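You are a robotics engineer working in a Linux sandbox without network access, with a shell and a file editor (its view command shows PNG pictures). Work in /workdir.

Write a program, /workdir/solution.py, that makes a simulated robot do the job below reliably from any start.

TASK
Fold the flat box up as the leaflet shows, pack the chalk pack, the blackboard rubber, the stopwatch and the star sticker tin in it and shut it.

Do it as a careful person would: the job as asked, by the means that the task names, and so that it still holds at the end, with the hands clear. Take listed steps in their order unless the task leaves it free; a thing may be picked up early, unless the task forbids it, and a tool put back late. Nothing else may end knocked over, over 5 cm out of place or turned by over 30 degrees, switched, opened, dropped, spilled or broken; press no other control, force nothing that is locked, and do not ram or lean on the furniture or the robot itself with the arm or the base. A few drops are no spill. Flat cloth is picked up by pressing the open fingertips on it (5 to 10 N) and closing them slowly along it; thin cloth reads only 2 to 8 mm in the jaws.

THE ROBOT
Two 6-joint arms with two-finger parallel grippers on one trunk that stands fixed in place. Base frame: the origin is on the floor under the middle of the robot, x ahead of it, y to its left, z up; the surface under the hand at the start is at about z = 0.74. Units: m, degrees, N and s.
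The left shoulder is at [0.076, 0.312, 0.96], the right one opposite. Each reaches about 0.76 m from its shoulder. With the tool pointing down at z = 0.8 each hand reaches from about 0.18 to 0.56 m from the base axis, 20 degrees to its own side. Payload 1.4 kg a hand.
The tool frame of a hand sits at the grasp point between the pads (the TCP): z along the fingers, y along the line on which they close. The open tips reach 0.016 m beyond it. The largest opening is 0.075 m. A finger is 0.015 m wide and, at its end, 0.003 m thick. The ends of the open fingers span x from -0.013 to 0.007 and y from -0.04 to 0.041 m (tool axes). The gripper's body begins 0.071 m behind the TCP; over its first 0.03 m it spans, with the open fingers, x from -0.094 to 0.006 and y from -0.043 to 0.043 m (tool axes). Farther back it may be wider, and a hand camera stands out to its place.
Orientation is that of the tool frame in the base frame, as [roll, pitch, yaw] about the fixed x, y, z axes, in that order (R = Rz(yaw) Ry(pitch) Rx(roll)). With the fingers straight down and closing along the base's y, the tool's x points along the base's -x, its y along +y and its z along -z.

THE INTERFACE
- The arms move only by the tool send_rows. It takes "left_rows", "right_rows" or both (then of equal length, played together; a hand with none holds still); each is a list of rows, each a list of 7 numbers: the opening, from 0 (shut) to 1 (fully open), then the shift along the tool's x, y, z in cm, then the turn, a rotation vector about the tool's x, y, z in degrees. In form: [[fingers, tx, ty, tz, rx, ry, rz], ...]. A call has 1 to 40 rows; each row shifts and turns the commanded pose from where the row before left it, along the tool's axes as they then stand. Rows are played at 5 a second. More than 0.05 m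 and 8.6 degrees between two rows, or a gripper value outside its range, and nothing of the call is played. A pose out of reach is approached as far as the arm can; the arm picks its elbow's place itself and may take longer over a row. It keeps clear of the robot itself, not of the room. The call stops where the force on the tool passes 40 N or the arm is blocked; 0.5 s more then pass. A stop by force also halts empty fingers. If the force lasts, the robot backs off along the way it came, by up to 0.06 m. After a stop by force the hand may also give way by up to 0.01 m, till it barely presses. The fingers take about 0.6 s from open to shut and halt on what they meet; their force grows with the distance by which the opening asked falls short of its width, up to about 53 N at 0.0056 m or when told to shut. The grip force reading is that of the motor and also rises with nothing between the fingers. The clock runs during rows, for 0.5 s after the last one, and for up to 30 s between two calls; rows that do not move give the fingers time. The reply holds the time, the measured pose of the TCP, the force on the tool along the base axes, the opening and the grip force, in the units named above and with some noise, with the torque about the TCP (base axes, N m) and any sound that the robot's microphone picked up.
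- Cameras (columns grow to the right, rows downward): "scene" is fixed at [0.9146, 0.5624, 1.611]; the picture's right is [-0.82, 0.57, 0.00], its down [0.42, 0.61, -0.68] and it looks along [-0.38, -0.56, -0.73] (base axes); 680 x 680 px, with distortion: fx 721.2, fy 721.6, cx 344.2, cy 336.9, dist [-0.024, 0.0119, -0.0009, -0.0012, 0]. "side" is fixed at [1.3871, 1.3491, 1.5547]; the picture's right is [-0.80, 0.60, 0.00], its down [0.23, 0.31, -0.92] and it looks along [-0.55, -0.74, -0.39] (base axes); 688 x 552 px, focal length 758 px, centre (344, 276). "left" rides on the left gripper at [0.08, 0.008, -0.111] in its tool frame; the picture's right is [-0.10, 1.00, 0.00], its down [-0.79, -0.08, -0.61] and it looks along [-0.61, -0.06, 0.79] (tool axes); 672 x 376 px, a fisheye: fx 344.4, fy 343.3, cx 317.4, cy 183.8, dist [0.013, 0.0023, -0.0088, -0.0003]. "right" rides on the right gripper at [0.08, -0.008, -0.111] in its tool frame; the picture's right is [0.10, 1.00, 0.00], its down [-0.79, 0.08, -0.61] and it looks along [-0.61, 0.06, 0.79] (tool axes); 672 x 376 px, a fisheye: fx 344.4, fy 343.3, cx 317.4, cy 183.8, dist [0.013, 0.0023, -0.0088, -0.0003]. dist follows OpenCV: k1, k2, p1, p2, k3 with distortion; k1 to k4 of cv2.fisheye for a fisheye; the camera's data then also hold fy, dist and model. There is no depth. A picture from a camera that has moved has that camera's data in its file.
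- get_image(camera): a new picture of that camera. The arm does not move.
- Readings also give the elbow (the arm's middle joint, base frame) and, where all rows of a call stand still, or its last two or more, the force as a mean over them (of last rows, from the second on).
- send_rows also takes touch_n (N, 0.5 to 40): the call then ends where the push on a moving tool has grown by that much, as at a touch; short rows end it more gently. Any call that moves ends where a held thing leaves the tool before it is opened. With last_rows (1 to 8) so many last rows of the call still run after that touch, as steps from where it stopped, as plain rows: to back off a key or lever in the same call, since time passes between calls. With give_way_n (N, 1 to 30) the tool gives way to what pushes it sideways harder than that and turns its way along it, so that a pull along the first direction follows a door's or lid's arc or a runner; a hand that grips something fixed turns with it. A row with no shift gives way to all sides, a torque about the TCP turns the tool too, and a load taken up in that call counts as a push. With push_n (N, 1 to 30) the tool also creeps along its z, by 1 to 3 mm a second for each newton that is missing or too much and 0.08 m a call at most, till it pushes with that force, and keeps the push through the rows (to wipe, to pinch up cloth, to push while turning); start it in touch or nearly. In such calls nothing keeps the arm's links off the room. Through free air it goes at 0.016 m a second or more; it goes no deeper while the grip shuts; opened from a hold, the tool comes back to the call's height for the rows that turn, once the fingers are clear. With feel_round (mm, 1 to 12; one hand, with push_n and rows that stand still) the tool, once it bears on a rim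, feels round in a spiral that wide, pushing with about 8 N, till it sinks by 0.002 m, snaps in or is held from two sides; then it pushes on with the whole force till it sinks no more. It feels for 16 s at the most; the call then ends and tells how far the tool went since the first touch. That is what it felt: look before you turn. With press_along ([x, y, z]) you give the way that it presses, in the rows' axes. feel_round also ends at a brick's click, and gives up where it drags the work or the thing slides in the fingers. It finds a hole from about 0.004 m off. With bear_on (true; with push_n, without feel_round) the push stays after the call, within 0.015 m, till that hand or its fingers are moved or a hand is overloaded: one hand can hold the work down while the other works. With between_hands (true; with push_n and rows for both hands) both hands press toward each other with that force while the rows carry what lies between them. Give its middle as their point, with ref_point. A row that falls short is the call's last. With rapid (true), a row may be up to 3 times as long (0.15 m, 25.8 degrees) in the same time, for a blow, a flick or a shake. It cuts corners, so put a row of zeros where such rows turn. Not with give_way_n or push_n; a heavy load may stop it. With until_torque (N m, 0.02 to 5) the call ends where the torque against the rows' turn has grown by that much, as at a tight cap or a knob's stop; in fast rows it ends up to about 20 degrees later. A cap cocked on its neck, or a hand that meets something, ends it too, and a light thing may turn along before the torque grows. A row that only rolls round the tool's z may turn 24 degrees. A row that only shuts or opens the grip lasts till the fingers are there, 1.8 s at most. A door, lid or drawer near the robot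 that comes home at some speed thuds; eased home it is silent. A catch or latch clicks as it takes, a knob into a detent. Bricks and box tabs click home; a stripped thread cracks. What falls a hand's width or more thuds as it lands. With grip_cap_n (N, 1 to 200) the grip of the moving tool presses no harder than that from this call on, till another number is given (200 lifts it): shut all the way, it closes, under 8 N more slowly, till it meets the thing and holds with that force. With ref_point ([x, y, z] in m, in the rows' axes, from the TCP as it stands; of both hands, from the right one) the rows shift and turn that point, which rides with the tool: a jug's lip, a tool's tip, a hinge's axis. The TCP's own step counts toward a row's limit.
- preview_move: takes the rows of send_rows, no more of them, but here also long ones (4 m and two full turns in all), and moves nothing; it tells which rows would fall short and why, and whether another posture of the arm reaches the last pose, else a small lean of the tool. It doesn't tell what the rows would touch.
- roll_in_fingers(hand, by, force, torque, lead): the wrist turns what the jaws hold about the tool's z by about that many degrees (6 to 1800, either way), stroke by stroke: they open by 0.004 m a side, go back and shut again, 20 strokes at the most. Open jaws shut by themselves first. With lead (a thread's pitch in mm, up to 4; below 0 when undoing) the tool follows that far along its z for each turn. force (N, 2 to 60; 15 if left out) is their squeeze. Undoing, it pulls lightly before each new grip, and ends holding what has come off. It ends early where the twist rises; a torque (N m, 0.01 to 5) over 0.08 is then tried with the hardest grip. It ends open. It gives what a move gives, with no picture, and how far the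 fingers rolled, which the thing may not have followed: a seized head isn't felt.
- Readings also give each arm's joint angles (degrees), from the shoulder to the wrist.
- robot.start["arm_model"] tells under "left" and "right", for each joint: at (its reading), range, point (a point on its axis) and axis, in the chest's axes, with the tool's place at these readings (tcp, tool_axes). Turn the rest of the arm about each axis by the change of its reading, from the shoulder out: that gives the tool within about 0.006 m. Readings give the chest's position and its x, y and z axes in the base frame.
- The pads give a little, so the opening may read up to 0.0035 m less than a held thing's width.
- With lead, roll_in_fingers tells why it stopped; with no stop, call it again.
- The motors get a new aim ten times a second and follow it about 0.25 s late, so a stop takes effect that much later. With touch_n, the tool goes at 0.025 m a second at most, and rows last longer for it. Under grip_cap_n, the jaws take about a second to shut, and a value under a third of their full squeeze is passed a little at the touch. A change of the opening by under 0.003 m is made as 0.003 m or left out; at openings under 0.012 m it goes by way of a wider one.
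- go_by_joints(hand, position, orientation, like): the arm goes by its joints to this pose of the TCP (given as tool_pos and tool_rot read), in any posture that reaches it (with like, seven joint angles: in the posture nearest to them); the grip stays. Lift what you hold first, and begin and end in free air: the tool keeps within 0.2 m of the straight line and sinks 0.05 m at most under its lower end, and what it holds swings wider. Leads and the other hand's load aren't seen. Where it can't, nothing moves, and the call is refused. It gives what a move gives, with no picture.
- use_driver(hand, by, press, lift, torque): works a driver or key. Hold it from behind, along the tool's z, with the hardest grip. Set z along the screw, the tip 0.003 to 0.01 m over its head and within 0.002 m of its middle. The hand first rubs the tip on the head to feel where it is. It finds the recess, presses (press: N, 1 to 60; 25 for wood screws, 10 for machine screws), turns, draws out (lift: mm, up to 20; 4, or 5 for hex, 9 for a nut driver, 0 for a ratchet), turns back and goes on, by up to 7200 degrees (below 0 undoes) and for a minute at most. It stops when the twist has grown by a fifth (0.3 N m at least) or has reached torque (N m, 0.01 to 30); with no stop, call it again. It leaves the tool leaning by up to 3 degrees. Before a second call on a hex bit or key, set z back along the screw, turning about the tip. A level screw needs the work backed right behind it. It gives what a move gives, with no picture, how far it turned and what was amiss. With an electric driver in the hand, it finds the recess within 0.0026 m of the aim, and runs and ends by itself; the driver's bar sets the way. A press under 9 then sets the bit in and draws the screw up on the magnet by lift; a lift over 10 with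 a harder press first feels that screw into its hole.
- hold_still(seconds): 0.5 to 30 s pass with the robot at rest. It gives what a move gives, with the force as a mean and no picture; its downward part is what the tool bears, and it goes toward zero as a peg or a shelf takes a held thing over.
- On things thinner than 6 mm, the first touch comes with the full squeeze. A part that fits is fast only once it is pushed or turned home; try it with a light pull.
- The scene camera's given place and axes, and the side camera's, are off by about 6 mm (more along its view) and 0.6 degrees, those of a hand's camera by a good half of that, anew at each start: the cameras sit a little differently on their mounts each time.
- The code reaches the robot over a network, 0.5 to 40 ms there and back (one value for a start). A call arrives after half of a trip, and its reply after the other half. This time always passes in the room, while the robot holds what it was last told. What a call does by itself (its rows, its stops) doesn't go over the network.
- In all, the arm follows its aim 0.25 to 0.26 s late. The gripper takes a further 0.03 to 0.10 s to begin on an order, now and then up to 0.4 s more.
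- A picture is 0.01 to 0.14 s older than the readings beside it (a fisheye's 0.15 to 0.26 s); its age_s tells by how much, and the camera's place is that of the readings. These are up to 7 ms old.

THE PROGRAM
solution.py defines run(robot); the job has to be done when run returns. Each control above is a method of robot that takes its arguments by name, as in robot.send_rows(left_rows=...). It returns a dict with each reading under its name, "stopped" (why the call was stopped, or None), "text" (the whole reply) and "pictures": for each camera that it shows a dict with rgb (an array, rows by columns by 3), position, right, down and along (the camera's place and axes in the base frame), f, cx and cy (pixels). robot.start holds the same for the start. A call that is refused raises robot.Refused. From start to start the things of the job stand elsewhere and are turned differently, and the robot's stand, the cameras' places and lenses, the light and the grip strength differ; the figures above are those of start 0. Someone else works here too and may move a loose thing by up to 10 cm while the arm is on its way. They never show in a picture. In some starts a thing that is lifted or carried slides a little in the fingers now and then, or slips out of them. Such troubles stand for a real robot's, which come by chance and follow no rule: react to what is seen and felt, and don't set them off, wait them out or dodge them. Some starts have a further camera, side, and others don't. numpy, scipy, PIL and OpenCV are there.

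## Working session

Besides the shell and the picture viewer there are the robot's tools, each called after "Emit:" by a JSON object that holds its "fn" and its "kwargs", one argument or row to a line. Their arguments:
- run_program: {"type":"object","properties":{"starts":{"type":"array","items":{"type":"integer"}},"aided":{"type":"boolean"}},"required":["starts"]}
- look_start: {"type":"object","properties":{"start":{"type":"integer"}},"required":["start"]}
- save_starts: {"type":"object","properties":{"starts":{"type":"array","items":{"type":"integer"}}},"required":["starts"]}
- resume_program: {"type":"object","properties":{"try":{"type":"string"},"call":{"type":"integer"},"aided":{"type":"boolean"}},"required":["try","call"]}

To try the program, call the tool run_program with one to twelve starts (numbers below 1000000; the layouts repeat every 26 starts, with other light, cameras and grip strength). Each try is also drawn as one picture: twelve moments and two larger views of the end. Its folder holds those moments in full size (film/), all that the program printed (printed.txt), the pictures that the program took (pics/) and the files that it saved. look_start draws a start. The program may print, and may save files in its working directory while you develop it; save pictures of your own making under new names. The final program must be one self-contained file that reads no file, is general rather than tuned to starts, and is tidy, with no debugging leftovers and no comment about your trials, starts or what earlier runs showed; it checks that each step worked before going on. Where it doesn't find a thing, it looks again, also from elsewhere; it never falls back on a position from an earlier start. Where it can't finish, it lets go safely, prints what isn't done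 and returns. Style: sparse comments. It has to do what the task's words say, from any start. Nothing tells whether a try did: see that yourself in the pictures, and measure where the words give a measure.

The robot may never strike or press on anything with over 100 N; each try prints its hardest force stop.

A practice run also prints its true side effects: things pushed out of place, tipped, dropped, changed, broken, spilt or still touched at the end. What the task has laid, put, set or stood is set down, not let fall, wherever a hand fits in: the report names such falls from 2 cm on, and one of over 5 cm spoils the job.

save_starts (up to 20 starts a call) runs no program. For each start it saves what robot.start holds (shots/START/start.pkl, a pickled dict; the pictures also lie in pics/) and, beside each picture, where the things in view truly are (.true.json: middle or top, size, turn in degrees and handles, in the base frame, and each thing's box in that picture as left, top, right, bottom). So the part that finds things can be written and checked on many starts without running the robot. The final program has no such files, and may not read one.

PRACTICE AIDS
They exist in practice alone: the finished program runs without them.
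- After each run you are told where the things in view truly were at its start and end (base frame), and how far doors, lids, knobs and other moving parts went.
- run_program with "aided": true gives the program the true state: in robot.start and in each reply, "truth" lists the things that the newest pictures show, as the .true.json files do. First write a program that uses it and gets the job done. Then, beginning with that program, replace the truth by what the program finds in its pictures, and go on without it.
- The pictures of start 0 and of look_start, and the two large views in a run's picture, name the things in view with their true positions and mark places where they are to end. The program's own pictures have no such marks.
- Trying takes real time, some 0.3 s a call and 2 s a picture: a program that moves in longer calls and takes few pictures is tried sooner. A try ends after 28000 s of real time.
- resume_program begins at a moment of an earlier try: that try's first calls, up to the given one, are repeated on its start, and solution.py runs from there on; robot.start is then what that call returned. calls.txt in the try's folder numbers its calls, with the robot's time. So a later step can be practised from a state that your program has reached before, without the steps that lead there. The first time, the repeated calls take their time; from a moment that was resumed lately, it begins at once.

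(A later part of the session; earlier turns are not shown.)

```bash
cd /workdir && sed -n 1,270p steps.py
```

```text
def hold(b,arm,p,R,N=24):
    return [b.A((p[0],p[1],12),R),b.A((p[0],p[1],3),R),b.A((p[0],p[1],3),R,F=(0,0,-N))]
def unhold(arm,h=.09):
    a=arm.aim.but(force=np.zeros(3));return [a,a.but(Z*.012),a.but(Z*h)]
def push(b,hinge,out,L,th,R0,F,h=13,lean=None):
    lean=np.clip(65-th,-10,40) if lean is None else lean
    t,m=np.radians(th),np.radians(max(th,90-lean))
    u=lambda a:out*np.cos(a)+Z*np.sin(a);v=lambda a:-out*np.sin(a)+Z*np.cos(a)
    return b.A(np.array(hinge)+L*u(t)-h*u(m)-4.5*v(m),turn(np.cross(Z,out),lean)@R0,0,F*v(t))
def finger_points():
    h=np.arange(0,60,2.)
    t=np.interp(h,[0,20,30,50,70],[2.3,5.5,10,22,28]);x=-5-h*np.interp(h,[0,70],[.9,1.28])
    return np.concatenate([np.c_[xx+0*h,s*t,-h] for xx in(6,x) for s in(-1,1)])
FP=finger_points()
def touch(b,p,n,R,up,room,F):
    """tip near p (on the flap's middle plane); n = push direction; the flap reaches `room` further along up"""
    P=FP@R.T;ok=P@up<room+.5
    return b.A(p-n*((P[ok]@n).max()+1.5),R,0,F*n)
def ear(b,s,sy,ths,ph,R,F,r=33,depth=14):
    t,f=np.radians(ths),np.radians(ph);u=np.array([s*np.cos(t),0,np.sin(t)]);v=np.array([-s*np.sin(t),0,np.cos(t)])
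    e=Y*sy*np.cos(f)+v*np.sin(f);n=-Y*sy*np.sin(f)+v*np.cos(f)
    return touch(b,np.array([s*101.5,sy*83.2,1.4])+u*(48-depth)+e*r,n,R,u,depth,F)
def pick_holder(b,arm,sweep,spots,boxes,N=12):
    c=[b.box.aim((*p,3),attitude(cam,l,t),force=-N*Z) for p in spots for cam in range(0,360,30) for l,t in [(0,0)]+[(l,t) for l in(15,30,42) for t in range(0,360,45)]]
    S=Sweep(arm,c);i=np.where(S.room>.008)[0];c=[c[j] for j in i];S=Sweep(arm,c)
    m=np.minimum(S.room+.005,np.minimum(S.gap_to(sweep),Sweep(arm,[a.but(.06*Z,force=0*Z) for a in c]).gap_to(sweep))-.005)
    for x in boxes: m=np.minimum(m,S.gap_from(x))
    lean=np.array([np.degrees(np.arccos(-a.R[2,2])) for a in c])
    j=np.argmax(np.minimum(m,.03)-lean*.0003);return c[j].but(force=0*Z),m[j]
def press(a,N=24): return [a.but(.012*Z),a,a.but(force=-N*Z)]
def ear_plans(b,k,top):
    now=b.box.angles[k]
    s=1 if 'right' in k else -1;sy=1 if 'back' in k else -1;side=k.split()[0]+' side';out=[]
    for arm in(b.right,b.left):
      for flip in(1,-1):
        for f0 in(now,now+15,now+30):
          for ths in(90,):
            Rg=np.column_stack([flip*sy*Y,np.cross(-s*X,flip*sy*Y),-s*X])
            f=lambda ph,w=0,Rg=Rg,ths=ths,flip=flip:b.box.folded({side:ths,k:ph}).aim((s*133,sy*(83.2+(44 if flip>0 else 30)),MID),Rg,w,name=k)
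            S=Sweep(arm,[f(f0,55).but(.04*Z)]+[f(a) for a in np.linspace(f0,top,6)])
            out.append((min(S.room.min(),.02)-(f0-now)*.0002-(90-ths)*.0002,arm,f,f0,S,(arm.name,flip,f0,ths,round(S.room.min()*1000))))
    return sorted(out,key=lambda x:-x[0])

def fold_ear(b,k,goal=135):
    best=[]
    for top in(goal,110):
      for sc,P,f,f0,S,info in ear_plans(b,k,top)[:4]:
        if sc<0 or f0>top-30: continue
        H=b.left if P is b.right else b.right
        h,m=pick_holder(b,H,S,[(x,y) for x in(-65,0,65) for y in((-165,-115,-45,45,112,170,240) if b.box.angles["front"]<10 else(-50,-10,30))],[b.box.folded({k:a}) for a in(0,45,90,135)])
        best.append((min(sc,m-.01)-(goal-top)*.0004,P,H,f,f0,top,h,info,m))
    _,P,H,f,f0,top,h,info,m=max(best,key=lambda x:x[0])
    print(k,info,top,I(b.box.local(h.p)),round(m*1000))
    travel(b,{P:f(f0,55).but(.04*Z),H:h.but(.06*Z)},[b.box])
    b.move({H:press(h,10),P:[f(f0,55)]},step=.012)
    P.move(*[f(f0,w) for w in(40,25,10,0,0,0)])
    P.move(*[f(a) for a in np.linspace(f0,top,15)]);b.st('top',P,H)
    b.wait(25 if top>130 else 0)
    P.move(*[f(a) for a in np.linspace(top,top*.57,9)],*[f(top*.57,w) for w in (10,20,30,30,30)])
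    b.move({P:unhold(P,.06),H:unhold(H)});b.box=b.box.folded({k:top*.57});b.locate();b.st('off')
    if top<130: fold_ear(b,k,goal)
def yz(b,y,z,a,w,finger,cam,F=(0,0),g=None):
    """finger: -1 front one, +1 back one; its pad tip at (y,z); a: wrist leans to the front"""
    cam,x,t=cam;R=turn(X,a)@attitude(cam,t,180);sd=finger*np.sign(R[1,1])
    return b.box.aim((x,y,z),R,w if g is None else g,(0,*F),at=TIP+Y*sd*w/2000)
def front_plan(b,cam):
    c=lambda d:np.cos(np.radians(d));s=lambda d:np.sin(np.radians(d))
    def arc(th,a,S,d=0):
        r=104-d;return yz(b,-86.5-r*c(th)-1.5*s(th),1.4+r*s(th)-1.5*c(th),-a,40,-1,cam,(S*c(th)+3*s(th)*(S>0),-S*s(th)+3*c(th)*(S>0)))
    P={}
    P['down']=[yz(b,-198,z,3,40,-1,cam) for z in(60,10,0)]+[yz(b,-198,0,3,40,-1,cam,(0,-3))]
    P['butt']=[yz(b,y,0,2,40,-1,cam,(S,-4)) for y,S in((-196,2),(-194,4),(-192,8),(-191,11))]
    P['lift']=[arc(th,min(th*.7,20),11) for th in(4,12,21,30,38,45)]
    P['lower']=[arc(th,min(th*.7,20),S) for th,S in((36,9),(28,7),(22,3))]+[arc(20,5,0,-12)]
    P['hook']=[yz(b,-215,30,15,0,1,cam),yz(b,-210,12,35,0,1,cam),yz(b,-200,4,38,0,1,cam),yz(b,-178,4,38,0,1,cam)]
    def up(th):
        a=np.interp(th,[10,50,90],[28,28,20]);m=max(th,90-a);w=np.interp(th,[30,70],[0,62])
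        return yz(b,-86.5-104*c(th)+16*c(m)-4*s(m),1.4+104*s(th)-16*s(m)-4*c(m),a,w,1,(cam[0],np.interp(th,[45,90],[cam[1],-30]),np.interp(th,[45,90],[cam[2],0])),(3*s(th),3*c(th)))
    P['up']=[up(t) for t in range(15,91,5)]
    cam=(cam[0],-30,0)
    def over(p):
        r=36;y=-86.5+6.8*s(p/2)+r*s(p)-4*c(p);z=50.6+6.8*c(p/2)+r*c(p)+2*s(p)
        a=np.interp(p,[0,90,140,180],[20,20,6,0]);w=min(62,(y+89)/c(a)+np.interp(p,[60,100],[25,0])) if p>60 else 62
        F=np.interp(p,[0,30,100,180],[4,7,7,0])
        return yz(b,y,z,a,w,1,cam,(F*max(c(p),0),-F*s(p)))
    P['over']=[over(p) for p in range(10,91,10)];P['over2']=[over(p) for p in range(100,141,10)]
    P['in']=[over(p) for p in range(150,181,10)];e=P['in'][-1];P['pinch']=[e.but(width=0)]*4
    P['off']=[yz(b,-83,20,0,30,0,cam)]*3+[yz(b,-83,90,0,30,0,cam)]
    return P
def fold_front(b):
    L,R=b.left,b.right;best=[]
    for cam in[(c,x,t) for c in(0,180) for x in(-25,-87) for t in(0,15,30)]:
        P=front_plan(b,cam);S=Sweep(L,sum(P.values(),[]));best.append((min(S.room.min(),.015)-cam[2]*.0003,P))
    P=max(best,key=lambda x:x[0])[1];S=Sweep(L,sum(P.values(),[])[::3])
    h,m=pick_holder(b,R,S,[(x,y) for x in(-30,0,30,65) for y in(0,25,50)],[b.box]);print(I(b.box.local(h.p)),round(m*1000))
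    travel(b,{L:P['down'][0],R:h.but(.06*Z)},[b.box])
    b.move({R:press(h,18),L:P['down']},step=.012);b.st('down',L,R)
    for k in list(P)[1:]:
        L.move(*P[k],step=.02,degrees=8);b.st(k,L)
        print(*[l for l in b.reply['text'].split('\n') if 'click' in l or 'sound' in l],end='')
    R.move(*unhold(R))
def about(aim,p,axis,deg):
    Q=turn(axis,deg);return aim.but(p=p+Q@(aim.p-p),R=Q@aim.R)
def crease_front(b,top=50):
    L,R=b.left,b.right;box=b.box;c=[];piv=box.point((0,-86.5,MID));ax=box.R@X
    for cam in(-90,90):
        for lean in(0,15,25):
          for y in(20,50):
            g=box.aim((101.5,y,26),attitude(cam,lean,90));path=[about(g,piv,ax,a) for a in np.linspace(0,top,11)];S=Sweep(R,[g.but(.06*Z,width=.04)]+path[::2])
            if S.room.min()<.005: continue
            h,m=pick_holder(b,L,S,[(x,-116) for x in(-50,-20,10)],[box],20);c.append((min(m,S.room.min()),g,path,h,(cam,lean,y)))
    m,g,path,h,info=max(c,key=lambda x:x[0]);print(info,round(m*1000),I(box.local(h.p)))
    travel(b,{R:g.but(.06*Z,width=.04),L:h.but(.06*Z)},[box])
    b.move({L:press(h,20),R:[g.but(width=.04)]},step=.012);R.move(*[g.but(width=w) for w in(.03,.015,0,0,0)]);b.st('grip',L,R)
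    R.move(*path);b.st('tipped',L,R);R.move(*path[:3:-1]);L.move(*unhold(L)[:1],h.but(.02*Z),h.but(.07*Z-.04*box.R@Y));R.move(*path[3::-1]);b.st('back',R)
    R.move(*[g.but(width=w) for w in(.01,.02,.03,.03)],g.but(.06*Z,width=.03));b.locate();b.st('free')
def fold_front(b):
    L,R=b.left,b.right;best=[];t0=b.box.angles['front'] or 24
    for cam in[(c,x,t) for c in(0,180) for x in(-30,-60) for t in(0,15)]:
        P=front_plan(b,cam);P['up']=[a for a,t in zip(P['up'],range(15,91,5)) if t>t0-5];s=P['up'][0].but(force=0*Z)
        P=dict(down=[s.but(b.box.R@[0,-.025,.05]),s.but(b.box.R@[0,-.025,0])],**{k:P[k] for k in('up','over','over2','in','pinch','off')})
        S=Sweep(L,sum(P.values(),[]));best.append((min(S.room.min(),.015)-cam[2]*.0003,P,cam))
    m,P,cam=max(best,key=lambda x:x[0]);S=Sweep(L,sum(P.values(),[])[::3]);print(cam,m)
    h,m=pick_holder(b,R,S,[(x,y) for x in(-30,0,30,65) for y in(0,25,50)],[b.box]);print(I(b.box.local(h.p)),round(m*1000))
    travel(b,{L:P['down'][0],R:h.but(.06*Z)},[b.box])
    bear(b,R,h,20);L.move(*P['down']);b.st('down',L,R)
    for k in list(P)[1:]:
        if k in('pinch','off'): L.relax();L.move(*P[k])
        else: L.follow(*P[k],stride=3 if k=='up' else 2,degrees=8)
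        b.st(k,L)
        print(*[l for l in b.reply['text'].split('\n') if 'click' in l or 'sound' in l],end='')
    R.move(*unhold(R));b.st('done')
def bear(b,arm,spot,N):
    arm.move(spot.but(.012*Z),spot,spot.but(force=-5*Z),step=.012)
    f0=arm.read('ft_force')
    here=spot.but(p=arm.tip(spot.at))
    ok=arm.move(here.but(force=-5*Z),here.but(force=-N*Z))
    print('bear',ok,I(1000*(here.p-spot.p)),I(f0),I(arm.read('ft_force')))
def side_plan(b,k,cam,y,top,lean0=10):
    s=1 if 'right' in k else -1;th0=b.box.angles[k]
    def at(th,gap=0,F=0):
        t=np.radians(th);u=np.array([s*np.cos(t),0,np.sin(t)]);v=np.array([-s*np.sin(t),0,np.cos(t)])
        lean=np.interp(th,[30,75,110],[35,lean0,0]);R=turn(Y,s*lean)@attitude(cam)
        off=np.interp(th,[90,120,150],[5,3.5,2.5])
        return b.box.aim(np.array([s*101.5,y,MID])+np.interp(th,[90,130],[36,40])*u-(off+gap)*v,R,0,F*v)
    return at,[at(th0,15).but(.05*Z),at(th0,15)]+[at(t) for t in np.arange(th0,top+1,10)]
def overfold(b,k,top=152,F=22):
    best=[]
    for P in(b.left,b.right):
        for cam in(90,-90):
            for y in(-45,0,45):
                at,path=side_plan(b,k,cam,y,top);S=Sweep(P,path)
                if S.room.min()<.005: continue
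                H=b.left if P is b.right else b.right
                h,m=pick_holder(b,H,S,[(x,y) for x in(-80,-40,0,40,80) for y in(-165,-115,-50,50,112,170)],[b.box.folded({k:a}) for a in(80,120,150)],20)
                best.append((min(m,S.room.min()+.01,.03)-abs(y)*1e-4,P,H,at,path,h,(P.name,cam,y)))
    m,P,H,at,path,h,info=max(best,key=lambda x:x[0]);print(k,info,round(m*1000),I(b.box.local(h.p)))
    travel(b,{P:path[0],H:h.but(.06*Z)},[b.box]);bear(b,H,h,20);P.move(path[1])
    th0=b.box.angles[k]
    P.move(*[at(t,0,np.interp(t,[th0,135],[0,7])) for t in np.linspace(th0,135,8)]);b.st('135',P)
    for f in(10,13,F):
        P.move(at(top,0,f));b.wait(1);b.st(str(f),P)
    b.wait(10);b.st('held',P);b.wait(20);b.st('held',P)
    P.move(*[at(t) for t in np.linspace(top,90,7)],at(90,12),at(90,12).but(.05*Z));H.move(*unhold(H));b.locate();b.st('off')
def snd(b): return [l for l in b.reply['text'].split('\n') if 'click' in l or 'sound' in l or 'heard' in l]
def moved(aim,old,new):
    Q=new.R@old.R.T;return aim.but(p=new.origin+Q@(aim.p-old.origin),R=Q@aim.R)
def raise_back(b,top=65):
    L,R=b.left,b.right;box=b.box;g=L.aim.but(force=0*Z)
    up=about(g,box.point((0,-86.5,0)),box.R@X,8).but(.03*Z);best=[]
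    angles=[(a,0) for a in(10,25,40,55,70,85)]+[(90,a) for a in np.linspace(10,top,5)]
    for cam in(0,90,180,270):
      for y,tw,ln in[(y,tw,ln) for y in(200,240) for tw in(0,25) for ln in(35,45)]:
        R0=attitude(cam+tw,ln,tw)
        def at(a,l,F=0,R0=R0,y=y):
            f=box.folded({'back':a,'lid':l});t=a+l
            return Aim(f.point((np.interp(t,[10,80],[120,105]),y,np.interp(t,[10,80],[-12,-5])),'lid'),box.R@R0,0,F*f.frame('lid')[0]@Z)
        under=box.aim((120,y,7),R0);path=[under]+[at(a,l,np.interp(a+l,[20,80,110],[1.5,2,3])) for a,l in angles]
        S=Sweep(R,path);m=min(S.room.min(),S.gap_to(Sweep(L,[g,up])).min()-.01)
        m=min(m,min((box.folded({'back':a,'lid':l}).distance(S.balls[i+1,20:])-RADII[20:]).min() for i,(a,l) in enumerate(angles))+.005)
        best.append((m,path,at,(cam,y,tw,ln,I(1000*np.array([S.room.min(),S.gap_to(Sweep(L,[g,up])).min()])))))
    m,path,at,info=max(best,key=lambda x:x[0]);print(info,round(m*1000))
    out=path[0].but(box.R@X*.04);travel(b,{R:out.but(.07*Z)},[box]);R.move(out)
    L.move(up);b.st('lifted',L);R.move(path[0]);L.move(g,g.but(force=-12*Z));b.st('set',L,R)
    R.move(*path[1:7]);b.st('back',R);R.move(*path[7:]);b.wait(5);b.st('lid',L,R)
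    R.move(at(90,top/2,1.5),at(70,top/2,1),at(50,top/2),at(40,top/2-5),at(40,top/2-5).but(box.R@X*.05+.04*Z));b.st('off',L,R)
def carry(b,arm,origin,yaw):
    g=arm.aim.but(force=0*Z);old=b.box
    boxes=[Box(old.origin+(np.array(origin)-old.origin)*t,old.yaw+(yaw-old.yaw)*t,old.angles) for t in np.linspace(0,1,6)]
    arm.move(g,*[moved(g,old,x).but(.004*Z) for x in boxes],moved(g,old,boxes[-1]).but(force=-8*Z));b.locate();b.st('carried',arm)
def face_grip(k,p,e,t,flip):
    out=PANELS[k][1];z=-(out*np.sin(np.radians(t))+e*np.cos(np.radians(t)));y=flip*Z
    return np.array([*p,MID]),np.column_stack([np.cross(y,z),y,z])
BODY=[5,6,7,8,9]+list(range(15,35))
def lid_plan(b,P,k,T,cands,lids):
    best=[];a0=b.box.angles
    for c in cands:
      for dl in lids:
        pp,Rg=face_grip(k,*c)
        def state(a,dl=dl): return b.box.folded({k:a,'back':a0['back']+dl*.5*a/T,'lid':a0['lid']+dl*.5*a/T})
        def f(a,w=0,pp=pp,Rg=Rg,state=state): return state(a).aim(pp,Rg,w,name=k)
        A=np.linspace(0,T,6);pre=f(0,60);pre=pre.but(-.04*pre.R[:,2]);S=Sweep(P,[f(a) for a in A]+[pre])
        m=min(S.room.min(),min((state(a).distance(S.balls[i,BODY],skip=(k,))-RADII[BODY]).min() for i,a in enumerate(A))+.004)
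        best.append((min(m,.02)-abs(dl)*5e-5,f,pre,S,(c[0],c[2:],dl,round(m*1000))))
    return max(best,key=lambda x:x[0])
def fold_lid_flap(b,P,k,tops,wait=20):
    sx=-1 if 'left' in k else 1;H=b.left if P is b.right else b.right
    c=[((x,316),X,t,f) for x in(-20,20) for t in(45,60,75,90,105) for f in(1,-1)] if k=='tuck' else[((sx*116,y),Y,t,f) for y in(235,255) for t in(40,50,60,70,90) for f in(1,-1)]
    for T in tops:
        m,f,pre,S,info=lid_plan(b,P,k,T,c,(-30,-45,-60) if k=='tuck' else(0,-25))
        if m>.003: break
    h,mh=pick_holder(b,H,S,[(x,y) for x in(-60,0,60) for y in(-50,-10,30)],[b.box]);print(k,T,info,I(b.box.local(h.p)),round(mh*1000))
    travel(b,{P:pre,H:h.but(.07*Z)},[b.box]);bear(b,H,h,12)
    P.move(f(0,60),step=.012);P.move(*[f(0,w) for w in(45,30,15,0,0,0)]);b.st('grip',P)
    P.move(*[f(a) for a in np.linspace(0,T,16)]);b.st('top',P,H);b.wait(wait);r=T*.57
    e=f(r,40);e.p=b.box.folded({k:r}).aim(*[b.box.local(f(0).p,k),np.eye(3)],name=k).p;e.R=b.box.folded({k:r}).frame(k)[0]@b.box.frame(k)[0].T@f(0).R
    P.move(*[f(a) for a in np.linspace(T,r,5)],e.but(width=0),*[e.but(width=w) for w in(.01,.025,.04,.04)],e.but(-.04*e.R[:,2]))
    H.move(*unhold(H));b.box=b.box.folded({k:r});b.locate();b.st('off')
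def crease_back(b,top=80):
    L,R=b.left,b.right;box=b.box;c=[];piv=box.point((0,86.5,MID));ax=-box.R@X
    for T in(top,top-10,top-20):
      for cam in(-90,90):
        for lean in(25,33,40,47):
            g=box.aim((101.5,66 if cam<0 else 70,22),attitude(cam,lean,-90));path=[about(g,piv,ax,a) for a in np.linspace(0,T,15)];pre=g.but(-.045*g.R[:,2],width=.035)
            S=Sweep(R,[pre]+path[::2]);m=min(S.room.min(),Sweep(R,[g]).gap_from(box,BEHIND_FINGERS)[0]+.003)
            c.append((min(m,.01)-(top-T)*.0005,g,pre,path,T,(cam,lean,T,round(m*1000))))
    m,g,pre,path,T,info=max(c,key=lambda x:x[0]);print(info)
    travel(b,{R:pre},[box]);R.move(g.but(width=.035),step=.012);R.move(*[g.but(width=w) for w in(.025,.012,0,0,0)]);b.st('grip',R)
    F=lambda a:np.interp(a,[0,15],[4,11])*(box.R@[0,.25*np.interp(a,[30,60],[1,0]),-1])
    P=[p.but(force=F(a)) for p,a in zip(path,np.linspace(0,T,15))]
    for i in(0,5,10): R.move(*P[i:i+5]);b.st('tip',R)
    b.wait(10);R.move(*[p.but(force=-4*Z) for p in path[::-1]],g);b.st('back',R)
    return g
def take_front(b,H,x=-20,cam=180,lean=0):
    g=b.box.aim((x,-83,22),attitude(cam,lean,180),40);travel(b,{H:g.but(-.05*g.R[:,2])},[b.box]);H.move(g,*[g.but(width=w) for w in(.03,.02,.01,0,0,0)],g.but(width=0,force=-6*Z))
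def let_go(b,H,w=.03):
    g=H.aim.but(force=0*Z);H.move(g,*[g.but(width=x) for x in(.012,.02,w,w)],g.but(-.06*g.R[:,2],width=w))
def refold_ear(b,P,k,top=154):
    sc,_,f,f0,S,info=[x for x in ear_plans(b,k,top) if x[1] is P][0];print(k,info)
    travel(b,{P:f(f0,45).but(.04*Z)},[b.box]);P.move(f(f0,45),step=.012)
    P.move(*[f(f0,w) for w in(35,25,10,0,0,0)]);P.move(*[f(a).but(force=-8*Z) for a in np.linspace(f0,top,12)]);b.st('top',P);b.wait(25);b.st('top',P)
    P.move(*[f(a).but(force=-8*Z) for a in np.linspace(top,top*.58,9)]);let_go(b,P);b.box=b.box.folded({k:top*.58});b.locate();b.st('off')
def crease_lid(b,top):
    L,R=b.left,b.right;box=b.box;B=box.angles['back'];best=[];angles=np.linspace(0,90-B+top,12);state=lambda l:box.folded({'back':min(90,B+l),'lid':max(0,B+l-90)})
    for cam in(0,90,180,270):
      for y,tw,ln in[(y,tw,ln) for y in(210,240) for tw in(0,25,50) for ln in(25,35,45)]:
        R0=attitude(cam+tw,ln,tw)
        def at(l,gap=0,x=None,R0=R0,y=y):
            f=state(l);t=B+l
            return Aim(f.point((x or np.interp(t,[10,80],[120,105]),y,np.interp(t,[10,80],[-14,-5])-gap),'lid'),box.R@R0,0)
        path=[at(0,12,165),at(0,12)]+[at(l) for l in angles]
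        S=Sweep(R,path);m=min(S.room.min(),S.gap_to(Sweep(L,[L.aim])).min()-.01)
        m=min(m,min((state(l).distance(S.balls[i+2,20:])-RADII[20:]).min() for i,l in enumerate(angles))+.005)
        best.append((m,path,at,(cam,y,tw,ln)))
    m,path,at,info=max(best,key=lambda x:x[0]);print(info,round(m*1000))
    travel(b,{R:path[0].but(.03*Z)},[box]);R.move(*path);b.wait(10);b.st('lid',R)
    R.move(*[at(l) for l in np.linspace(angles[-1],85-B,5)],at(75-B,5),at(75-B,5,165));b.pic('scene');b.locate();b.st('off')
def pick_wall(b,H,S):
    c=[b.box.aim((x,-83,24),attitude(cam,l,0),40) for x in(-70,-35,0,35,70) for cam in(0,180) for l in(-35,-20,0,20,35)]
    c+=[b.box.aim((s*101.5,y,24),attitude(cam,l,90),40) for s in(-1,1) for y in(-50,0) for cam in(90,-90) for l in(-35,-20,0)]
    W=Sweep(H,c);m=np.min([W.room+.005,W.gap_to(S)-.008,Sweep(H,[a.but(-.05*a.R[:,2]) for a in c]).gap_to(S)-.008,W.gap_from(b.box,BEHIND_FINGERS)+.012],0)
    j=np.argmax(m);return c[j],m[j]
def fold_lid_flap(b,P,k,tops,wait=20):
    sx=-1 if 'left' in k else 1;H=b.left if P is b.right else b.right
    c=[((x,316),X,t,f) for x in(-20,20) for t in(45,60,75,90,105) for f in(1,-1)] if k=='tuck' else[((sx*116,y),Y,t,f) for y in(235,255) for t in(40,50,60,70,90) for f in(1,-1)]
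    for T in tops:
        m,f,pre,S,info=lid_plan(b,P,k,T,c,(-30,-45,-60) if k=='tuck' else(0,-25,20))
        if m>.003: break
    h,mh=pick_wall(b,H,S);print(k,T,info,I(b.box.local(h.p)),round(mh*1000))
```

```bash
cd /workdir && sed -n 271,530p steps.py
```

```text
    travel(b,{P:pre,H:h.but(-.05*h.R[:,2])},[b.box]);H.move(h,*[h.but(width=w) for w in(.03,.02,.01,0,0,0)],h.but(width=0,force=-6*Z))
    P.move(f(0,60),step=.012);P.move(*[f(0,w) for w in(45,30,15,0,0,0)]);b.st('grip',P)
    P.move(*[f(a) for a in np.linspace(0,T,16)]);b.st('top',P,H);b.wait(wait);r=T*.57
    e=f(r,40);e.p=b.box.folded({k:r}).aim(*[b.box.local(f(0).p,k),np.eye(3)],name=k).p;e.R=b.box.folded({k:r}).frame(k)[0]@b.box.frame(k)[0].T@f(0).R
    P.move(*[f(a) for a in np.linspace(T,r,5)],e.but(width=0),*[e.but(width=w) for w in(.01,.025,.04,.04)],e.but(-.04*e.R[:,2]))
    let_go(b,H);b.box=b.box.folded({k:r});b.pic('scene');b.locate();b.st('off')
def lid_plan(b,P,k,T,cands,lids,other=None):
    best=[];a0=b.box.angles
    for c in cands:
      for dl in lids:
        pp,Rg=face_grip(k,*c)
        def state(a,dl=dl): return b.box.folded({k:a,'back':a0['back']+dl*.7*a/T,'lid':a0['lid']+dl*.3*a/T})
        def f(a,w=0,pp=pp,Rg=Rg,state=state): return state(a).aim(pp,Rg,w,name=k)
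        A=np.linspace(0,T,6);pre=f(0,50);pre=pre.but(-.035*pre.R[:,2]);end=b.box.folded({k:T*.58}).aim(pp,Rg,0,name=k);S=Sweep(P,[f(a) for a in A]+[pre,end,end.but(-.035*end.R[:,2],width=.04)])
        m=min(S.room.min(),min((state(a).distance(S.balls[i,BODY],skip=(k,))-RADII[BODY]).min() for i,a in enumerate(A))+.004)
        if other is not None and m>0: m=min(m,S.gap_to(other).min()-.012)
        best.append((min(m,.02)-abs(dl)*5e-5,f,pre,end,S,(c[0],c[2:],dl,round(m*1000))))
    return max(best,key=lambda x:x[0])
def fold_lid_flap(b,P,k,tops,wait=20,keep=False):
    sx=-1 if 'left' in k else 1;H=b.left if P is b.right else b.right
    c=[((x,318),X,t,f) for x in(-20,20) for t in(30,45,60,75,90,105) for f in(1,-1)] if k=='tuck' else[((sx*117,y),Y,t,f) for y in(225,250) for t in(40,55,70,90) for f in(1,-1)]
    for T in tops:
        m,f,pre,e,S,info=lid_plan(b,P,k,T,c,(-20,0,20) if k=='tuck' else(0,20,40),Sweep(H,[H.aim]) if keep else None)
        if m>.003: break
    print(k,T,info)
    if keep: travel(b,{P:pre},[b.box])
    else:
        h,mh=pick_wall(b,H,S);print(I(b.box.local(h.p)),round(mh*1000))
        travel(b,{P:pre,H:h.but(-.05*h.R[:,2])},[b.box]);H.move(h,*[h.but(width=w) for w in(.03,.02,.01,0,0,0)],h.but(width=0,force=-6*Z))
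    P.move(f(0,50),step=.012);P.move(*[f(0,w) for w in(35,20,10,0,0,0)]);b.st('grip',P)
    P.move(*[f(a) for a in np.linspace(0,T,16)]);b.st('top',P,H);b.wait(wait);r=T*.58
    P.move(*[f(a) for a in np.linspace(T,r,5)],e,*[e.but(width=w) for w in(.01,.025,.04,.04)],e.but(-.035*e.R[:,2],width=.04))
    b.box=b.box.folded({k:r});b.pic('scene');b.locate();b.st('off')
def lid_pusher(b,cam,x=20,leans=(20,0,-5)):
    box=b.box;B=box.angles['back'];l0=box.angles['lid']
    def state(t): return box.folded({'back':min(90,t-l0),'lid':max(l0,t-90)})
    def at(t,gap=0,F=0):
        f=state(t);lean=np.interp(t,[46,90,120],leans);R=box.R@attitude(cam,lean,-90);A=f.frame('lid')[0]
        d=R[:,2] if t<90+lean else -A[:,1]
        n=-A[:,2] if t>=90+lean else unit(np.cross(d,-box.R@X))
        if n@A[:,2]>0: n=-n
        return Aim(f.point((x,299,0),'lid')+np.interp(t,[110,170],[.022,.055])*d+n*(np.interp(t,[90,140],[5.5,1])+gap)*MM,R,0,-F*n)
    return at,B+l0
def close_lid(b,P,H):
    best=[]
    for cam in range(0,360,90):
        at,t0=lid_pusher(b,cam);S=Sweep(P,[at(t0,15).but(.04*Z)]+[at(t) for t in np.linspace(t0,180,8)])
        best.append((min(S.room.min(),Sweep(P,[at(118)]).gap_to(Sweep(H,[H.aim]))[0]-.01),cam,at))
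    m,cam,at=max(best,key=lambda x:x[0]);print(cam,round(m*1000))
    travel(b,{P:at(t0,15).but(.04*Z)},[b.box]);P.move(at(t0,15),*[at(t,0,1.5) for t in np.linspace(t0,70,4)]);b.st('70',P);b.pic('scene')
    for t in(80,90,100,110,118): P.move(at(t,0,1.5));b.st(str(t),P)
    g=H.aim.but(force=0*Z);H.move(g,*[g.but(width=x) for x in(.012,.02,.02)],g.but(.04*Z,width=.02),g.but(.08*Z+b.box.R@[-.1,-.02,0],width=0));b.st('free',P)
    return at

FRONT=('front','top','inner','left front ear','right front ear')
def pick_wall(b,H,S):
    c=[b.box.aim((x,-83,24),attitude(cam,l,0),40) for x in(-75,-50,-25,0,25,50,75) for cam in(0,180) for l in(-35,-20,0,20,35)]
    W=Sweep(H,c);m=np.min([W.room+.005,W.gap_to(S)-.008,Sweep(H,[a.but(-.05*a.R[:,2]) for a in c]).gap_to(S)-.008,W.gap_from(b.box,skip=FRONT)+.008],0)
    j=np.argmax(m);return c[j],m[j]
def pick_wall(b,H,S):
    c=[b.box.aim((x,-83,24),attitude(cam,l,0),40) for x in(-75,-50,-25,0,25,50,75) for cam in(0,180) for l in(-35,-20,0,20,35)]
    W=Sweep(H,c);own=W.gap_from(b.box,skip=FRONT);m=np.min([W.room+.005,W.gap_to(S)-.008,Sweep(H,[a.but(-.05*a.R[:,2]) for a in c]).gap_to(S)-.008,np.where(own<.006,-1,own)],0)
    j=np.argmax(m);return c[j],m[j]
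def lid_state(box,t):
    l0=box.angles['lid'];return box.folded({'back':min(89,t-l0),'lid':max(l0,t-89)})
def tuck_driver(b,cam,x=25):
    box=b.box
    def at(t,gap=0,F=0,r=12,tuck=None,lean=None):
        f=lid_state(box,t).folded({'tuck':tuck or box.angles['tuck']+F});lean=np.interp(t,[46,90,130,160],[15,5,5,25]) if lean is None else lean
        A=f.frame('lid')[0];tip=f.point((x,298.5+r,-1.5-gap),'tuck');rad=unit(box.point((x,86.5,np.interp(t,[70,100],[0,50])))-tip)
        return Aim(tip,box.R@attitude(cam,lean,-90),0,F*(rad+.3*A[:,2]))
    return at
def close_lid(b,P,H):
    best=[];t0=b.box.angles['back']+b.box.angles['lid']
    for cam in range(0,360,90):
        at=tuck_driver(b,cam);S=Sweep(P,[at(t0,15).but(.04*Z)]+[at(t,0,6) for t in np.linspace(t0,160,8)])
        best.append((min(S.room.min(),Sweep(P,[at(112)]).gap_to(Sweep(H,[H.aim]))[0]-.01,Sweep(P,[at(t0,15)]).gap_from(b.box)[0]),cam,at))
    m,cam,at=max(best,key=lambda x:x[0]);print(cam,round(m*1000))
    travel(b,{P:at(t0,15).but(.04*Z)},[b.box]);P.move(at(t0,15),at(t0),at(t0+8,0,1.5),at(t0+16,0,3),at(t0+24,0,4));b.st('70',P);b.pic('scene')
    for t in(80,90,100,112): P.move(at(t,0,np.interp(t,[70,100],[4,6])));b.st(str(t),P)
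    g=H.aim.but(force=0*Z);H.move(g,*[g.but(width=x) for x in(.012,.02,.02)],g.but(.04*Z,width=.02),g.but(.08*Z+b.box.R@[-.1,-.02,0],width=0));b.st('free',P)
    return at
def close_lid(b,P,H):
    best=[];t0=b.box.angles['back']+b.box.angles['lid']
    for cam in(0,180):
        at=tuck_driver(b,cam,50);S=Sweep(P,[at(t0,15).but(.04*Z)]+[at(t,0,6) for t in np.linspace(t0,160,8)])
        best.append((min(S.room.min(),Sweep(P,[at(92,0,6)]).gap_to(Sweep(H,[H.aim]))[0]-.01),cam,at))
    m,cam,at=max(best,key=lambda x:x[0]);print(cam,round(m*1000))
    travel(b,{P:at(t0,15).but(.04*Z)},[b.box]);P.move(at(t0,15),at(t0),at(t0+8,0,1.5),at(t0+16,0,3),at(t0+24,0,4),at(80,0,5),at(92,0,6));b.pic('scene');b.st('92',P)
    g=H.aim.but(force=0*Z);H.move(g,*[g.but(width=x) for x in(.012,.02,.02)],g.but(.04*Z,width=.02));travel(b,{H:parking(H)[1]},[lid_state(b.box,92)]);b.st('free',P)
    return at
def clamp_aim(box,s,t,wing,F,cam,back,gap=0,along=100,out=20):
    k='right wing' if s>0 else 'left wing';f=lid_state(box,t).folded({k:wing});n=-f.frame(k)[0][:,2];A=f.frame('lid')[0]
    z=box.R@unit(np.array([-s*np.tan(np.radians(out)),np.tan(np.radians(back)),-1]))
    x=unit(np.cross(n,z));x*=np.sign(x@box.R@Y)*cam
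    tip=f.point((s*(97.5+15),136.1+along,-2.5-gap),k)
    drive=A[:,2]*np.interp(t,[50,90,130],[0,1,1.7])-A[:,1]*np.interp(t,[50,75,120,135],[0,2,2,1.2])
    return Aim(tip,np.column_stack([x,np.cross(z,x),z]),0,(-n*F+drive)*(F>0))
def clamp_plan(b,box):
    t0=box.angles['back']+box.angles['lid'];plan={}
    for arm,s in((b.left,-1),(b.right,1)):
        best=[];w0=box.angles['right wing' if s>0 else 'left wing']
        for cam in(1,-1):
          for out in(20,30):
            for b0,b1 in[(b0,b1) for b0 in(0,15,30,42) for b1 in(0,10,20) if b1<=b0]:
                at=lambda t,wing,F,gap=0,cam=cam,b0=b0,b1=b1,s=s,out=out:clamp_aim(box,s,t,wing,F,cam,np.interp(t,[t0,140],[b0,b1]),gap,out=out)
                S=Sweep(arm,[at(t0,w0,0,25)]+[at(t,92,10) for t in np.linspace(t0,158,6)])
                best.append((min(S.room.min(),.02)-(b0+b1+out)*5e-5,at,(arm.name,cam,out,b0,b1,round(1000*S.room.min()))))
        plan[arm]=max(best,key=lambda x:x[0])
    return plan
def clamp_lid(b):
    L,R=b.left,b.right;box=b.box;t0=box.angles['back']+box.angles['lid'];plan=clamp_plan(b,box);print([p[2] for p in plan.values()])
    at={a:p[1] for a,p in plan.items()};w0={L:box.angles['left wing'],R:box.angles['right wing']}
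    travel(b,{a:at[a](t0,w0[a],0,25) for a in at},[box])
    b.move({a:[at[a](t0,w0[a],0,6),at[a](t0,w0[a],0),at[a](t0,80,4),at[a](t0,88,8),at[a](t0,90,10)] for a in at},step=.03);b.st('clamp',L,R)
    for T in([60,70,80],[90,100,110],[118,126],[134],[142],[150],[158]):
        b.move({a:[at[a](t,np.interp(t,[110,126],[90,96]),np.interp(t,[110,126,142,158],[10,12,12,9])) for t in T] for a in at},step=.04);b.st(str(T[-1]),L,R)
    b.pic('scene')
    b.move({a:[at[a](158,90,0),at[a](158,90,0,20),at[a](158,90,0,20).but(.06*Z)] for a in at});b.st('off');b.wait(5);b.pic('scene');b.st('later')
class Block:
    def __init__(s,centre,yaw,size): s.centre,s.yaw,s.size=np.array(centre,float),yaw,np.array(size,float);s.R=turn(Z,yaw)
    def distance(s,p): return np.linalg.norm(np.maximum(np.abs((p-s.centre)@s.R)-s.size/2,0),axis=-1)
SLOTS={'star sticker tin':(56,36),'stopwatch':(54,-28),'blackboard rubber':(-37,37),'chalk pack':(-37,-30)}
def pack_item(b,name,things):
    L=b.left;it=things[name];box=b.box;round_=name in('star sticker tin',);w=it.size[1] if name!='stopwatch' else .05;c=[]
    e0=it.yaw+(90 if name=='stopwatch' else 0);others=[o for k,o in things.items() if k!=name]
    for de in(range(0,360,30) if round_ else(0,180) if name!='stopwatch' else(-30,0,30,150,180,210)):
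      for lam in(-15,0,10,20,28):
        for sg in(0,-8,8,-14,14):
          for pc in(0,180):
            bottom=it.centre-Z*it.size[2]/2;h=.006+abs(sg)*.0003
            pick=Aim(bottom+h*Z,turn(heading(e0+de),sg)@attitude(e0+de,lam,e0+de),w+.016)
            put=box.aim((*SLOTS[name],3.5+1000*h),attitude(pc,lam,pc),1000*w+7)
            c.append((pick,put,abs(sg)*4e-4+abs(lam)*5e-5,(de,lam,sg,pc)))
    A=Sweep(L,[x[0] for x in c]);B=Sweep(L,[x[1] for x in c]);U=Sweep(L,[x[0].but(.07*Z) for x in c]);V=Sweep(L,[x[1].but(.07*Z) for x in c])
    m=np.min([A.room,B.room,U.room,V.room,B.gap_from(box)+.006]+[S.gap_from(o)+.006 for o in others for S in(A,B)],0)
    j=np.argmax(np.minimum(m,.012)-[x[2] for x in c]);pick,put=c[j][:2]
    travel(b,{L:pick.but(.07*Z)},[box]);L.move(pick.but(.02*Z),pick,pick,step=.015)
    L.move(*[pick.but(width=0)]*8,grip_cap_n=12);0
    up=put.but(.062*Z,width=0);L.move(pick.but(.04*Z,width=0),pick.but(.07*Z-.025*X,width=0));travel(b,{L:up},[Grown(box,.03)]);L.move(put.but(.01*Z,width=0),put.but(width=0),put.but(width=0),step=.015)
    L.move(put,put,put,put.but(.07*Z),step=.015)
    things[name]=Block(box.point((*SLOTS[name],3+500*it.size[2])),box.yaw,(max(it.size[:2]),w,it.size[2]))
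def precrease(b,top=133):
    L,R=b.left,b.right;best=[]
    for cam in(0,180):
        at,t0=lid_pusher(b,cam,50,(25,0,-5));S=Sweep(R,[at(t0,15).but(.04*Z)]+[at(t) for t in np.linspace(t0,top,6)])
        best.append((min(S.room.min(),S.gap_to(Sweep(L,[L.aim])).min()-.01),cam,at))
    m,cam,at=max(best,key=lambda x:x[0]);print(cam,round(m*1000))
    travel(b,{R:at(t0,15).but(.04*Z)},[b.box]);R.move(at(t0,15),*[at(t,0,2) for t in np.linspace(t0,top,12)]);b.pic('scene');b.st('top',R);b.wait(25)
    R.move(*[at(t,0,1) for t in np.linspace(top,80,8)],at(70),at(65,10),at(65,10).but(.05*Z));b.pic('scene');b.locate();b.st('off')

class Grown:
    def __init__(s,t,r): s.t,s.r=t,r
    def distance(s,p): return s.t.distance(p)-s.r
def lid_state(box,t):
    B0,l0=box.angles['back'],box.angles['lid'];B=min(90,B0+(t-B0-l0)*.77);return box.folded({'back':B,'lid':t-B})
def clamp_aim(box,s,t,wing,F,cam,back,gap=0,along=100,out=20):
    k='right wing' if s>0 else 'left wing';f=lid_state(box,t).folded({k:wing});n=-f.frame(k)[0][:,2];A=f.frame('lid')[0]
    z=box.R@unit(np.array([-s*np.tan(np.radians(out)),np.tan(np.radians(back)),-1]))
    x=unit(np.cross(n,z));x*=np.sign(x@box.R@Y)*cam
    tip=f.point((s*(97.5+17),136.1+along,-2.5-gap),k)-box.R@Y*np.interp(t,[100,150],[0,.014])
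    drive=-box.R@Y*np.interp(t,[60,100,125],[0,1,1])-Z*np.interp(t,[75,100,125,150],[0,2.5,2.5,3])
    return Aim(tip,np.column_stack([x,np.cross(z,x),z]),0,(-n*F+drive)*(F>0))
def clamp_lid(b,F=8):
    L,R=b.left,b.right;box=b.box;t0=box.angles['back']+box.angles['lid'];plan=clamp_plan(b,box);print([p[2] for p in plan.values()])
    at={a:p[1] for a,p in plan.items()};w0={L:box.angles['left wing'],R:box.angles['right wing']}
    travel(b,{a:at[a](t0,w0[a],0,25) for a in at},[box])
    b.move({a:[at[a](t0,w0[a],0,6),at[a](t0,w0[a],0),at[a](t0,80,3),at[a](t0,86,5)] for a in at},step=.03);b.st('clamp',L,R)
    for T in([65,72,80],[90,100,110],[118,126],[134],[142],[150],[158]):
        b.move({a:[at[a](t,np.interp(t,[90,120],[86,93]),np.interp(t,[80,120,142,158],[5,F,F,F-2])) for t in T] for a in at},step=.04);b.st(str(T[-1]),L,R)
    b.pic('scene');return at
SHUT_AT=156
def clamp_aim(box,s,t,wing,F,cam,back,gap=0,along=110,out=20):
    k='right wing' if s>0 else 'left wing';f=lid_state(box,t).folded({k:wing});n=-f.frame(k)[0][:,2]
    z=box.R@unit(np.array([-s*np.tan(np.radians(out)),np.tan(np.radians(back)),-1]))
    tip=f.point((s*(97.5+17),136.1+along,-(2.5 if s<0 else .5)-gap),k)-box.R@Y*np.interp(t,[100,150],[0,.005])
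    drive=-box.R@Y*np.interp(t,[60,100,125],[0,.7,.7])-Z*np.interp(t,[75,100,125,150],[0,2,2,2.5])
    if s<0:
        x=unit(np.cross(n,z));x*=np.sign(x@box.R@Y)*cam
        return Aim(tip,np.column_stack([x,np.cross(z,x),z]),0,(-n*F+drive)*(F>0))
    e=lid_state(box,SHUT_AT).folded({k:92});c=e.point((72,136.1+46,0),'lid')-e.point((114.5,136.1+along,0),k);w=np.linalg.norm(c);c=unit(c/w+Z*np.interp(t,[60,120],[.25,0]))
    z=unit(z-(z@c)*c);y=c*np.sign(np.cross(c,z)@(-box.R@X))
    return Aim(tip,np.column_stack([np.cross(y,z),y,z]),w,(-n*F+drive)*(F>0),at=[.006,-w/2*np.sign(y@c),.0135])
def clamp_plan(b,box):
    t0=box.angles['back']+box.angles['lid'];plan={}
    for arm,s in((b.left,-1),(b.right,1)):
        best=[];w0=box.angles['right wing' if s>0 else 'left wing']
        for cam in(1,-1):
          for out in(20,30):
            for b0,b1 in[(b0,b1) for b0 in(0,15,30,42) for b1 in(0,10,20) if b1<=b0]:
                at=lambda t,wing,F,gap=0,cam=cam,b0=b0,b1=b1,s=s,out=out:clamp_aim(box,s,t,wing,F,cam,np.interp(t,[t0,140],[b0,b1]),gap,out=out)
                S=Sweep(arm,[at(t0,w0,0,25)]+[at(t,92,10) for t in np.linspace(t0,158,6)])
                best.append((min(S.room.min(),.02)-(b0+b1+out)*5e-5,at,(arm.name,cam,out,b0,b1,round(1000*S.room.min()))))
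        plan[arm]=max(best,key=lambda x:x[0])
    return plan
def clamp_lid(b,F=8):
    L,R=b.left,b.right;box=b.box;t0=box.angles['back']+box.angles['lid'];plan=clamp_plan(b,box);print([p[2] for p in plan.values()])
    at={a:p[1] for a,p in plan.items()};w0={L:box.angles['left wing'],R:box.angles['right wing']}
    pre={a:at[a](t0,w0[a],0).but(box.R@X*-a.side*.035) for a in at}
    travel(b,pre,[box])
    b.move({a:[at[a](t0,w0[a],0,6),at[a](t0,w0[a],0),at[a](t0,80,3),at[a](t0,86,5)] for a in at},step=.03);b.st('clamp',L,R)
    for T in([65,72,80,90,100,110],[118,126,134,142],[150,SHUT_AT]):
        b.move({a:[at[a](t,np.interp(t,[90,120],[86,93]),np.interp(t,[80,120,142,158],[5,F,F,F-2])) for t in T] for a in at},step=.04);b.st(str(T[-1]),L,R)
    e=lid_state(box,SHUT_AT).folded({'left wing':92,'right wing':92})
    d=np.mean([a.tip(a.aim.at)-e.point((-a.side*114.5,246.1,0),a.name+' wing') for a in at],0);print('drift',I(1000*box.R.T@d))
    alpha=180-SHUT_AT+np.degrees(d[2]/.11);d[2]=0
    b.box=Box(box.origin+d,box.yaw,e.angles).folded({'lid':90-alpha})
    rear=np.array([0,-R.aim.at[1],.0145]);hold=Aim(R.tip(rear),R.aim.R,R.aim.width,-6*Z,rear);print(I(b.box.local(hold.p,'lid')))
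    R.move(hold.but(p=hold.p-.002*Z,force=R.aim.force*[1,1,0]-6*Z))
    hold=R.aim.but(force=-6*Z);away=L.aim.but(force=0*Z)
    b.move({R:[hold,hold.but(R=turn(Z,15)@hold.R)],L:[away,away.but(-.025*box.R@X)]});b.st('handed',R);b.pic('scene')
def tuck_in(b,x=-25):
    L,R=b.left,b.right;box=b.box;l0=box.angles['lid'];best=[]
    for cam in(0,180):
      for lean in(15,25,35):
        def at(l,tuck,F,gap=0,cam=cam,lean=lean):
            f=box.folded({'lid':l,'tuck':tuck});return Aim(f.point((x,298.5+25,-2-gap),'tuck'),box.R@attitude(cam,lean,-90),0,F*f.frame('tuck')[0][:,2])
        S=Sweep(L,[at(l0,71,0,18),at(l0,100,5),at(80,100,5)]);best.append((min(S.room.min(),S.gap_to(Sweep(R,[R.aim])).min()-.01,.015)-lean*1e-4,at,(cam,lean,round(1000*S.room.min()))))
    m,at,info=max(best,key=lambda x:x[0]);print(info,round(m*1000))
    travel(b,{L:at(l0,71,0,18)},[box])
    L.move(at(l0,71,0),at(l0,85,3),at(l0,103,6));b.st('tuck',L,R);h=R.aim
    def down(l): return h.but(Z*-.046*np.radians(l-l0),force=-Z*np.interp(l,[l0,l0+5],[6,10]))
    for ls in([l0+3,72,75],[78,80]):
        b.move({L:[at(l,104,6).but(force=at(l,104,6).force-Z) for l in ls],R:[down(l) for l in ls]});b.st('down',L,R)
    b.pic('scene');a=L.aim.but(force=0*Z);L.move(a,a.but(-.015*box.R@Y+.01*Z));b.st('in',R)
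    b.box=box.folded({'lid':80,'tuck':92});p=b.box.aim((x,280,-1),np.eye(3),name='lid');p.R=a.R;p.width=0
    L.move(a.but(-.015*box.R@Y+.05*Z),p.but(.02*Z),p)
    q=Aim(box.point((x,-57,52.5)),a.R,0,-8*Z);L.move(q,q.but(force=-15*Z),step=.008);b.st('home',L,R);print(snd(b))
    R.move(R.aim.but(force=0*Z),R.aim.but(.06*Z,force=0*Z));b.wait(10);b.st('held',L);L.move(*unhold(L));b.st('off');b.wait(20);b.st('later');b.pic('scene')
SHUT_AT=157
def clamp_lid(b,F=8):
    L,R=b.left,b.right;box=b.box;t0=box.angles['back']+box.angles['lid'];plan=clamp_plan(b,box)
    at={a:p[1] for a,p in plan.items()};w0={L:box.angles['left wing'],R:box.angles['right wing']}
    pre={a:at[a](t0,w0[a],0).but(box.R@X*-a.side*.035) for a in at}
    travel(b,pre,[box])
    b.move({a:[at[a](t0,w0[a],0,6),at[a](t0,w0[a],0),at[a](t0,80,3),at[a](t0,86,5)]+[at[a](t,np.interp(t,[90,120],[86,93]),np.interp(t,[80,120,142,158],[5,F,F,F-2])) for t in(65,72,80,90,100,110,118,126,134,142,150,SHUT_AT)] for a in at},step=.04);b.st('clamped',L,R)
    e=lid_state(box,SHUT_AT).folded({'left wing':92,'right wing':92})
    d=np.mean([a.tip(a.aim.at)-e.point((-a.side*114.5,246.1,0),a.name+' wing') for a in at],0);print('drift',I(1000*box.R.T@d))
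    b.locate();box=b.box
    rear=np.array([0,-R.aim.at[1],.0145]);hold=Aim(R.tip(rear),R.aim.R,R.aim.width,-5*Z,rear);print(I(b.box.local(hold.p,'lid')))
    R.move(hold.but(force=R.aim.force*[1,1,0]-5*Z))
    hold=R.aim.but(force=-5*Z);away=L.aim.but(force=0*Z)
    b.move({R:[hold,hold.but(R=turn(Z,15)@hold.R)],L:[away,away.but(-.025*box.R@X)]});b.st('handed',R)
def tuck_in(b,x=-20):
    L,R=b.left,b.right;box=b.box;l0=box.angles['lid'];best=[];fwd=-box.R@Y
    for cam in(0,180):
      for lean in(0,5,10,15):
        def at(y,z,F=0,cam=cam,lean=lean): return box.aim((x,y,z),attitude(cam,lean,-90),0,(0,F,0))
        S=Sweep(L,[at(-103,70),at(-70,70,4),at(-75,56,4)]);best.append((min(S.room.min(),S.gap_to(Sweep(R,[R.aim])).min()-.01,.015)-abs(lean-15)*3e-4,at,(cam,lean,round(1000*S.room.min()))))
    m,at,info=max(best,key=lambda x:x[0]);print(info,round(m*1000))
    travel(b,{L:at(-103,70)},[box]);h=R.aim
    b.move({L:[at(-92,70),at(-82,70,2),at(-71,70,4)],R:[h,h.but(force=-5*Z+fwd),h.but(force=-6*Z+2.5*fwd)]});b.st('tuck',L,R)
    def down(l): return h.but(Z*-.042*np.radians(l-l0),force=2.5*fwd-Z*np.interp(l,[l0,l0+8],[6,13]))
    for l,y,z in((68,-72,67),(75,-73,61),(82,-75,56)):
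        b.move({L:[at(y,z,4)],R:[down(l)]});b.st('down',L,R)
    b.pic('scene');a=L.aim.but(force=0*Z);b.move({L:[a,a.but(.012*fwd+.005*Z)],R:[R.aim.but(force=-12*Z)]});b.st('in',R)
    p=box.aim((x,-57,70),attitude(info[0]),0)
    L.move(a.but(.012*fwd+.04*Z),p.but(.025*Z),p)
    q=p.but(-.0175*Z,force=-8*Z);L.move(q,q.but(force=-15*Z),step=.008);b.st('home',L,R);print(snd(b))
    R.move(R.aim.but(force=0*Z),R.aim.but(.06*Z,force=0*Z));b.wait(10);b.st('held',L);L.move(*unhold(L));b.st('off');b.wait(20);b.st('later');b.pic('scene')
```

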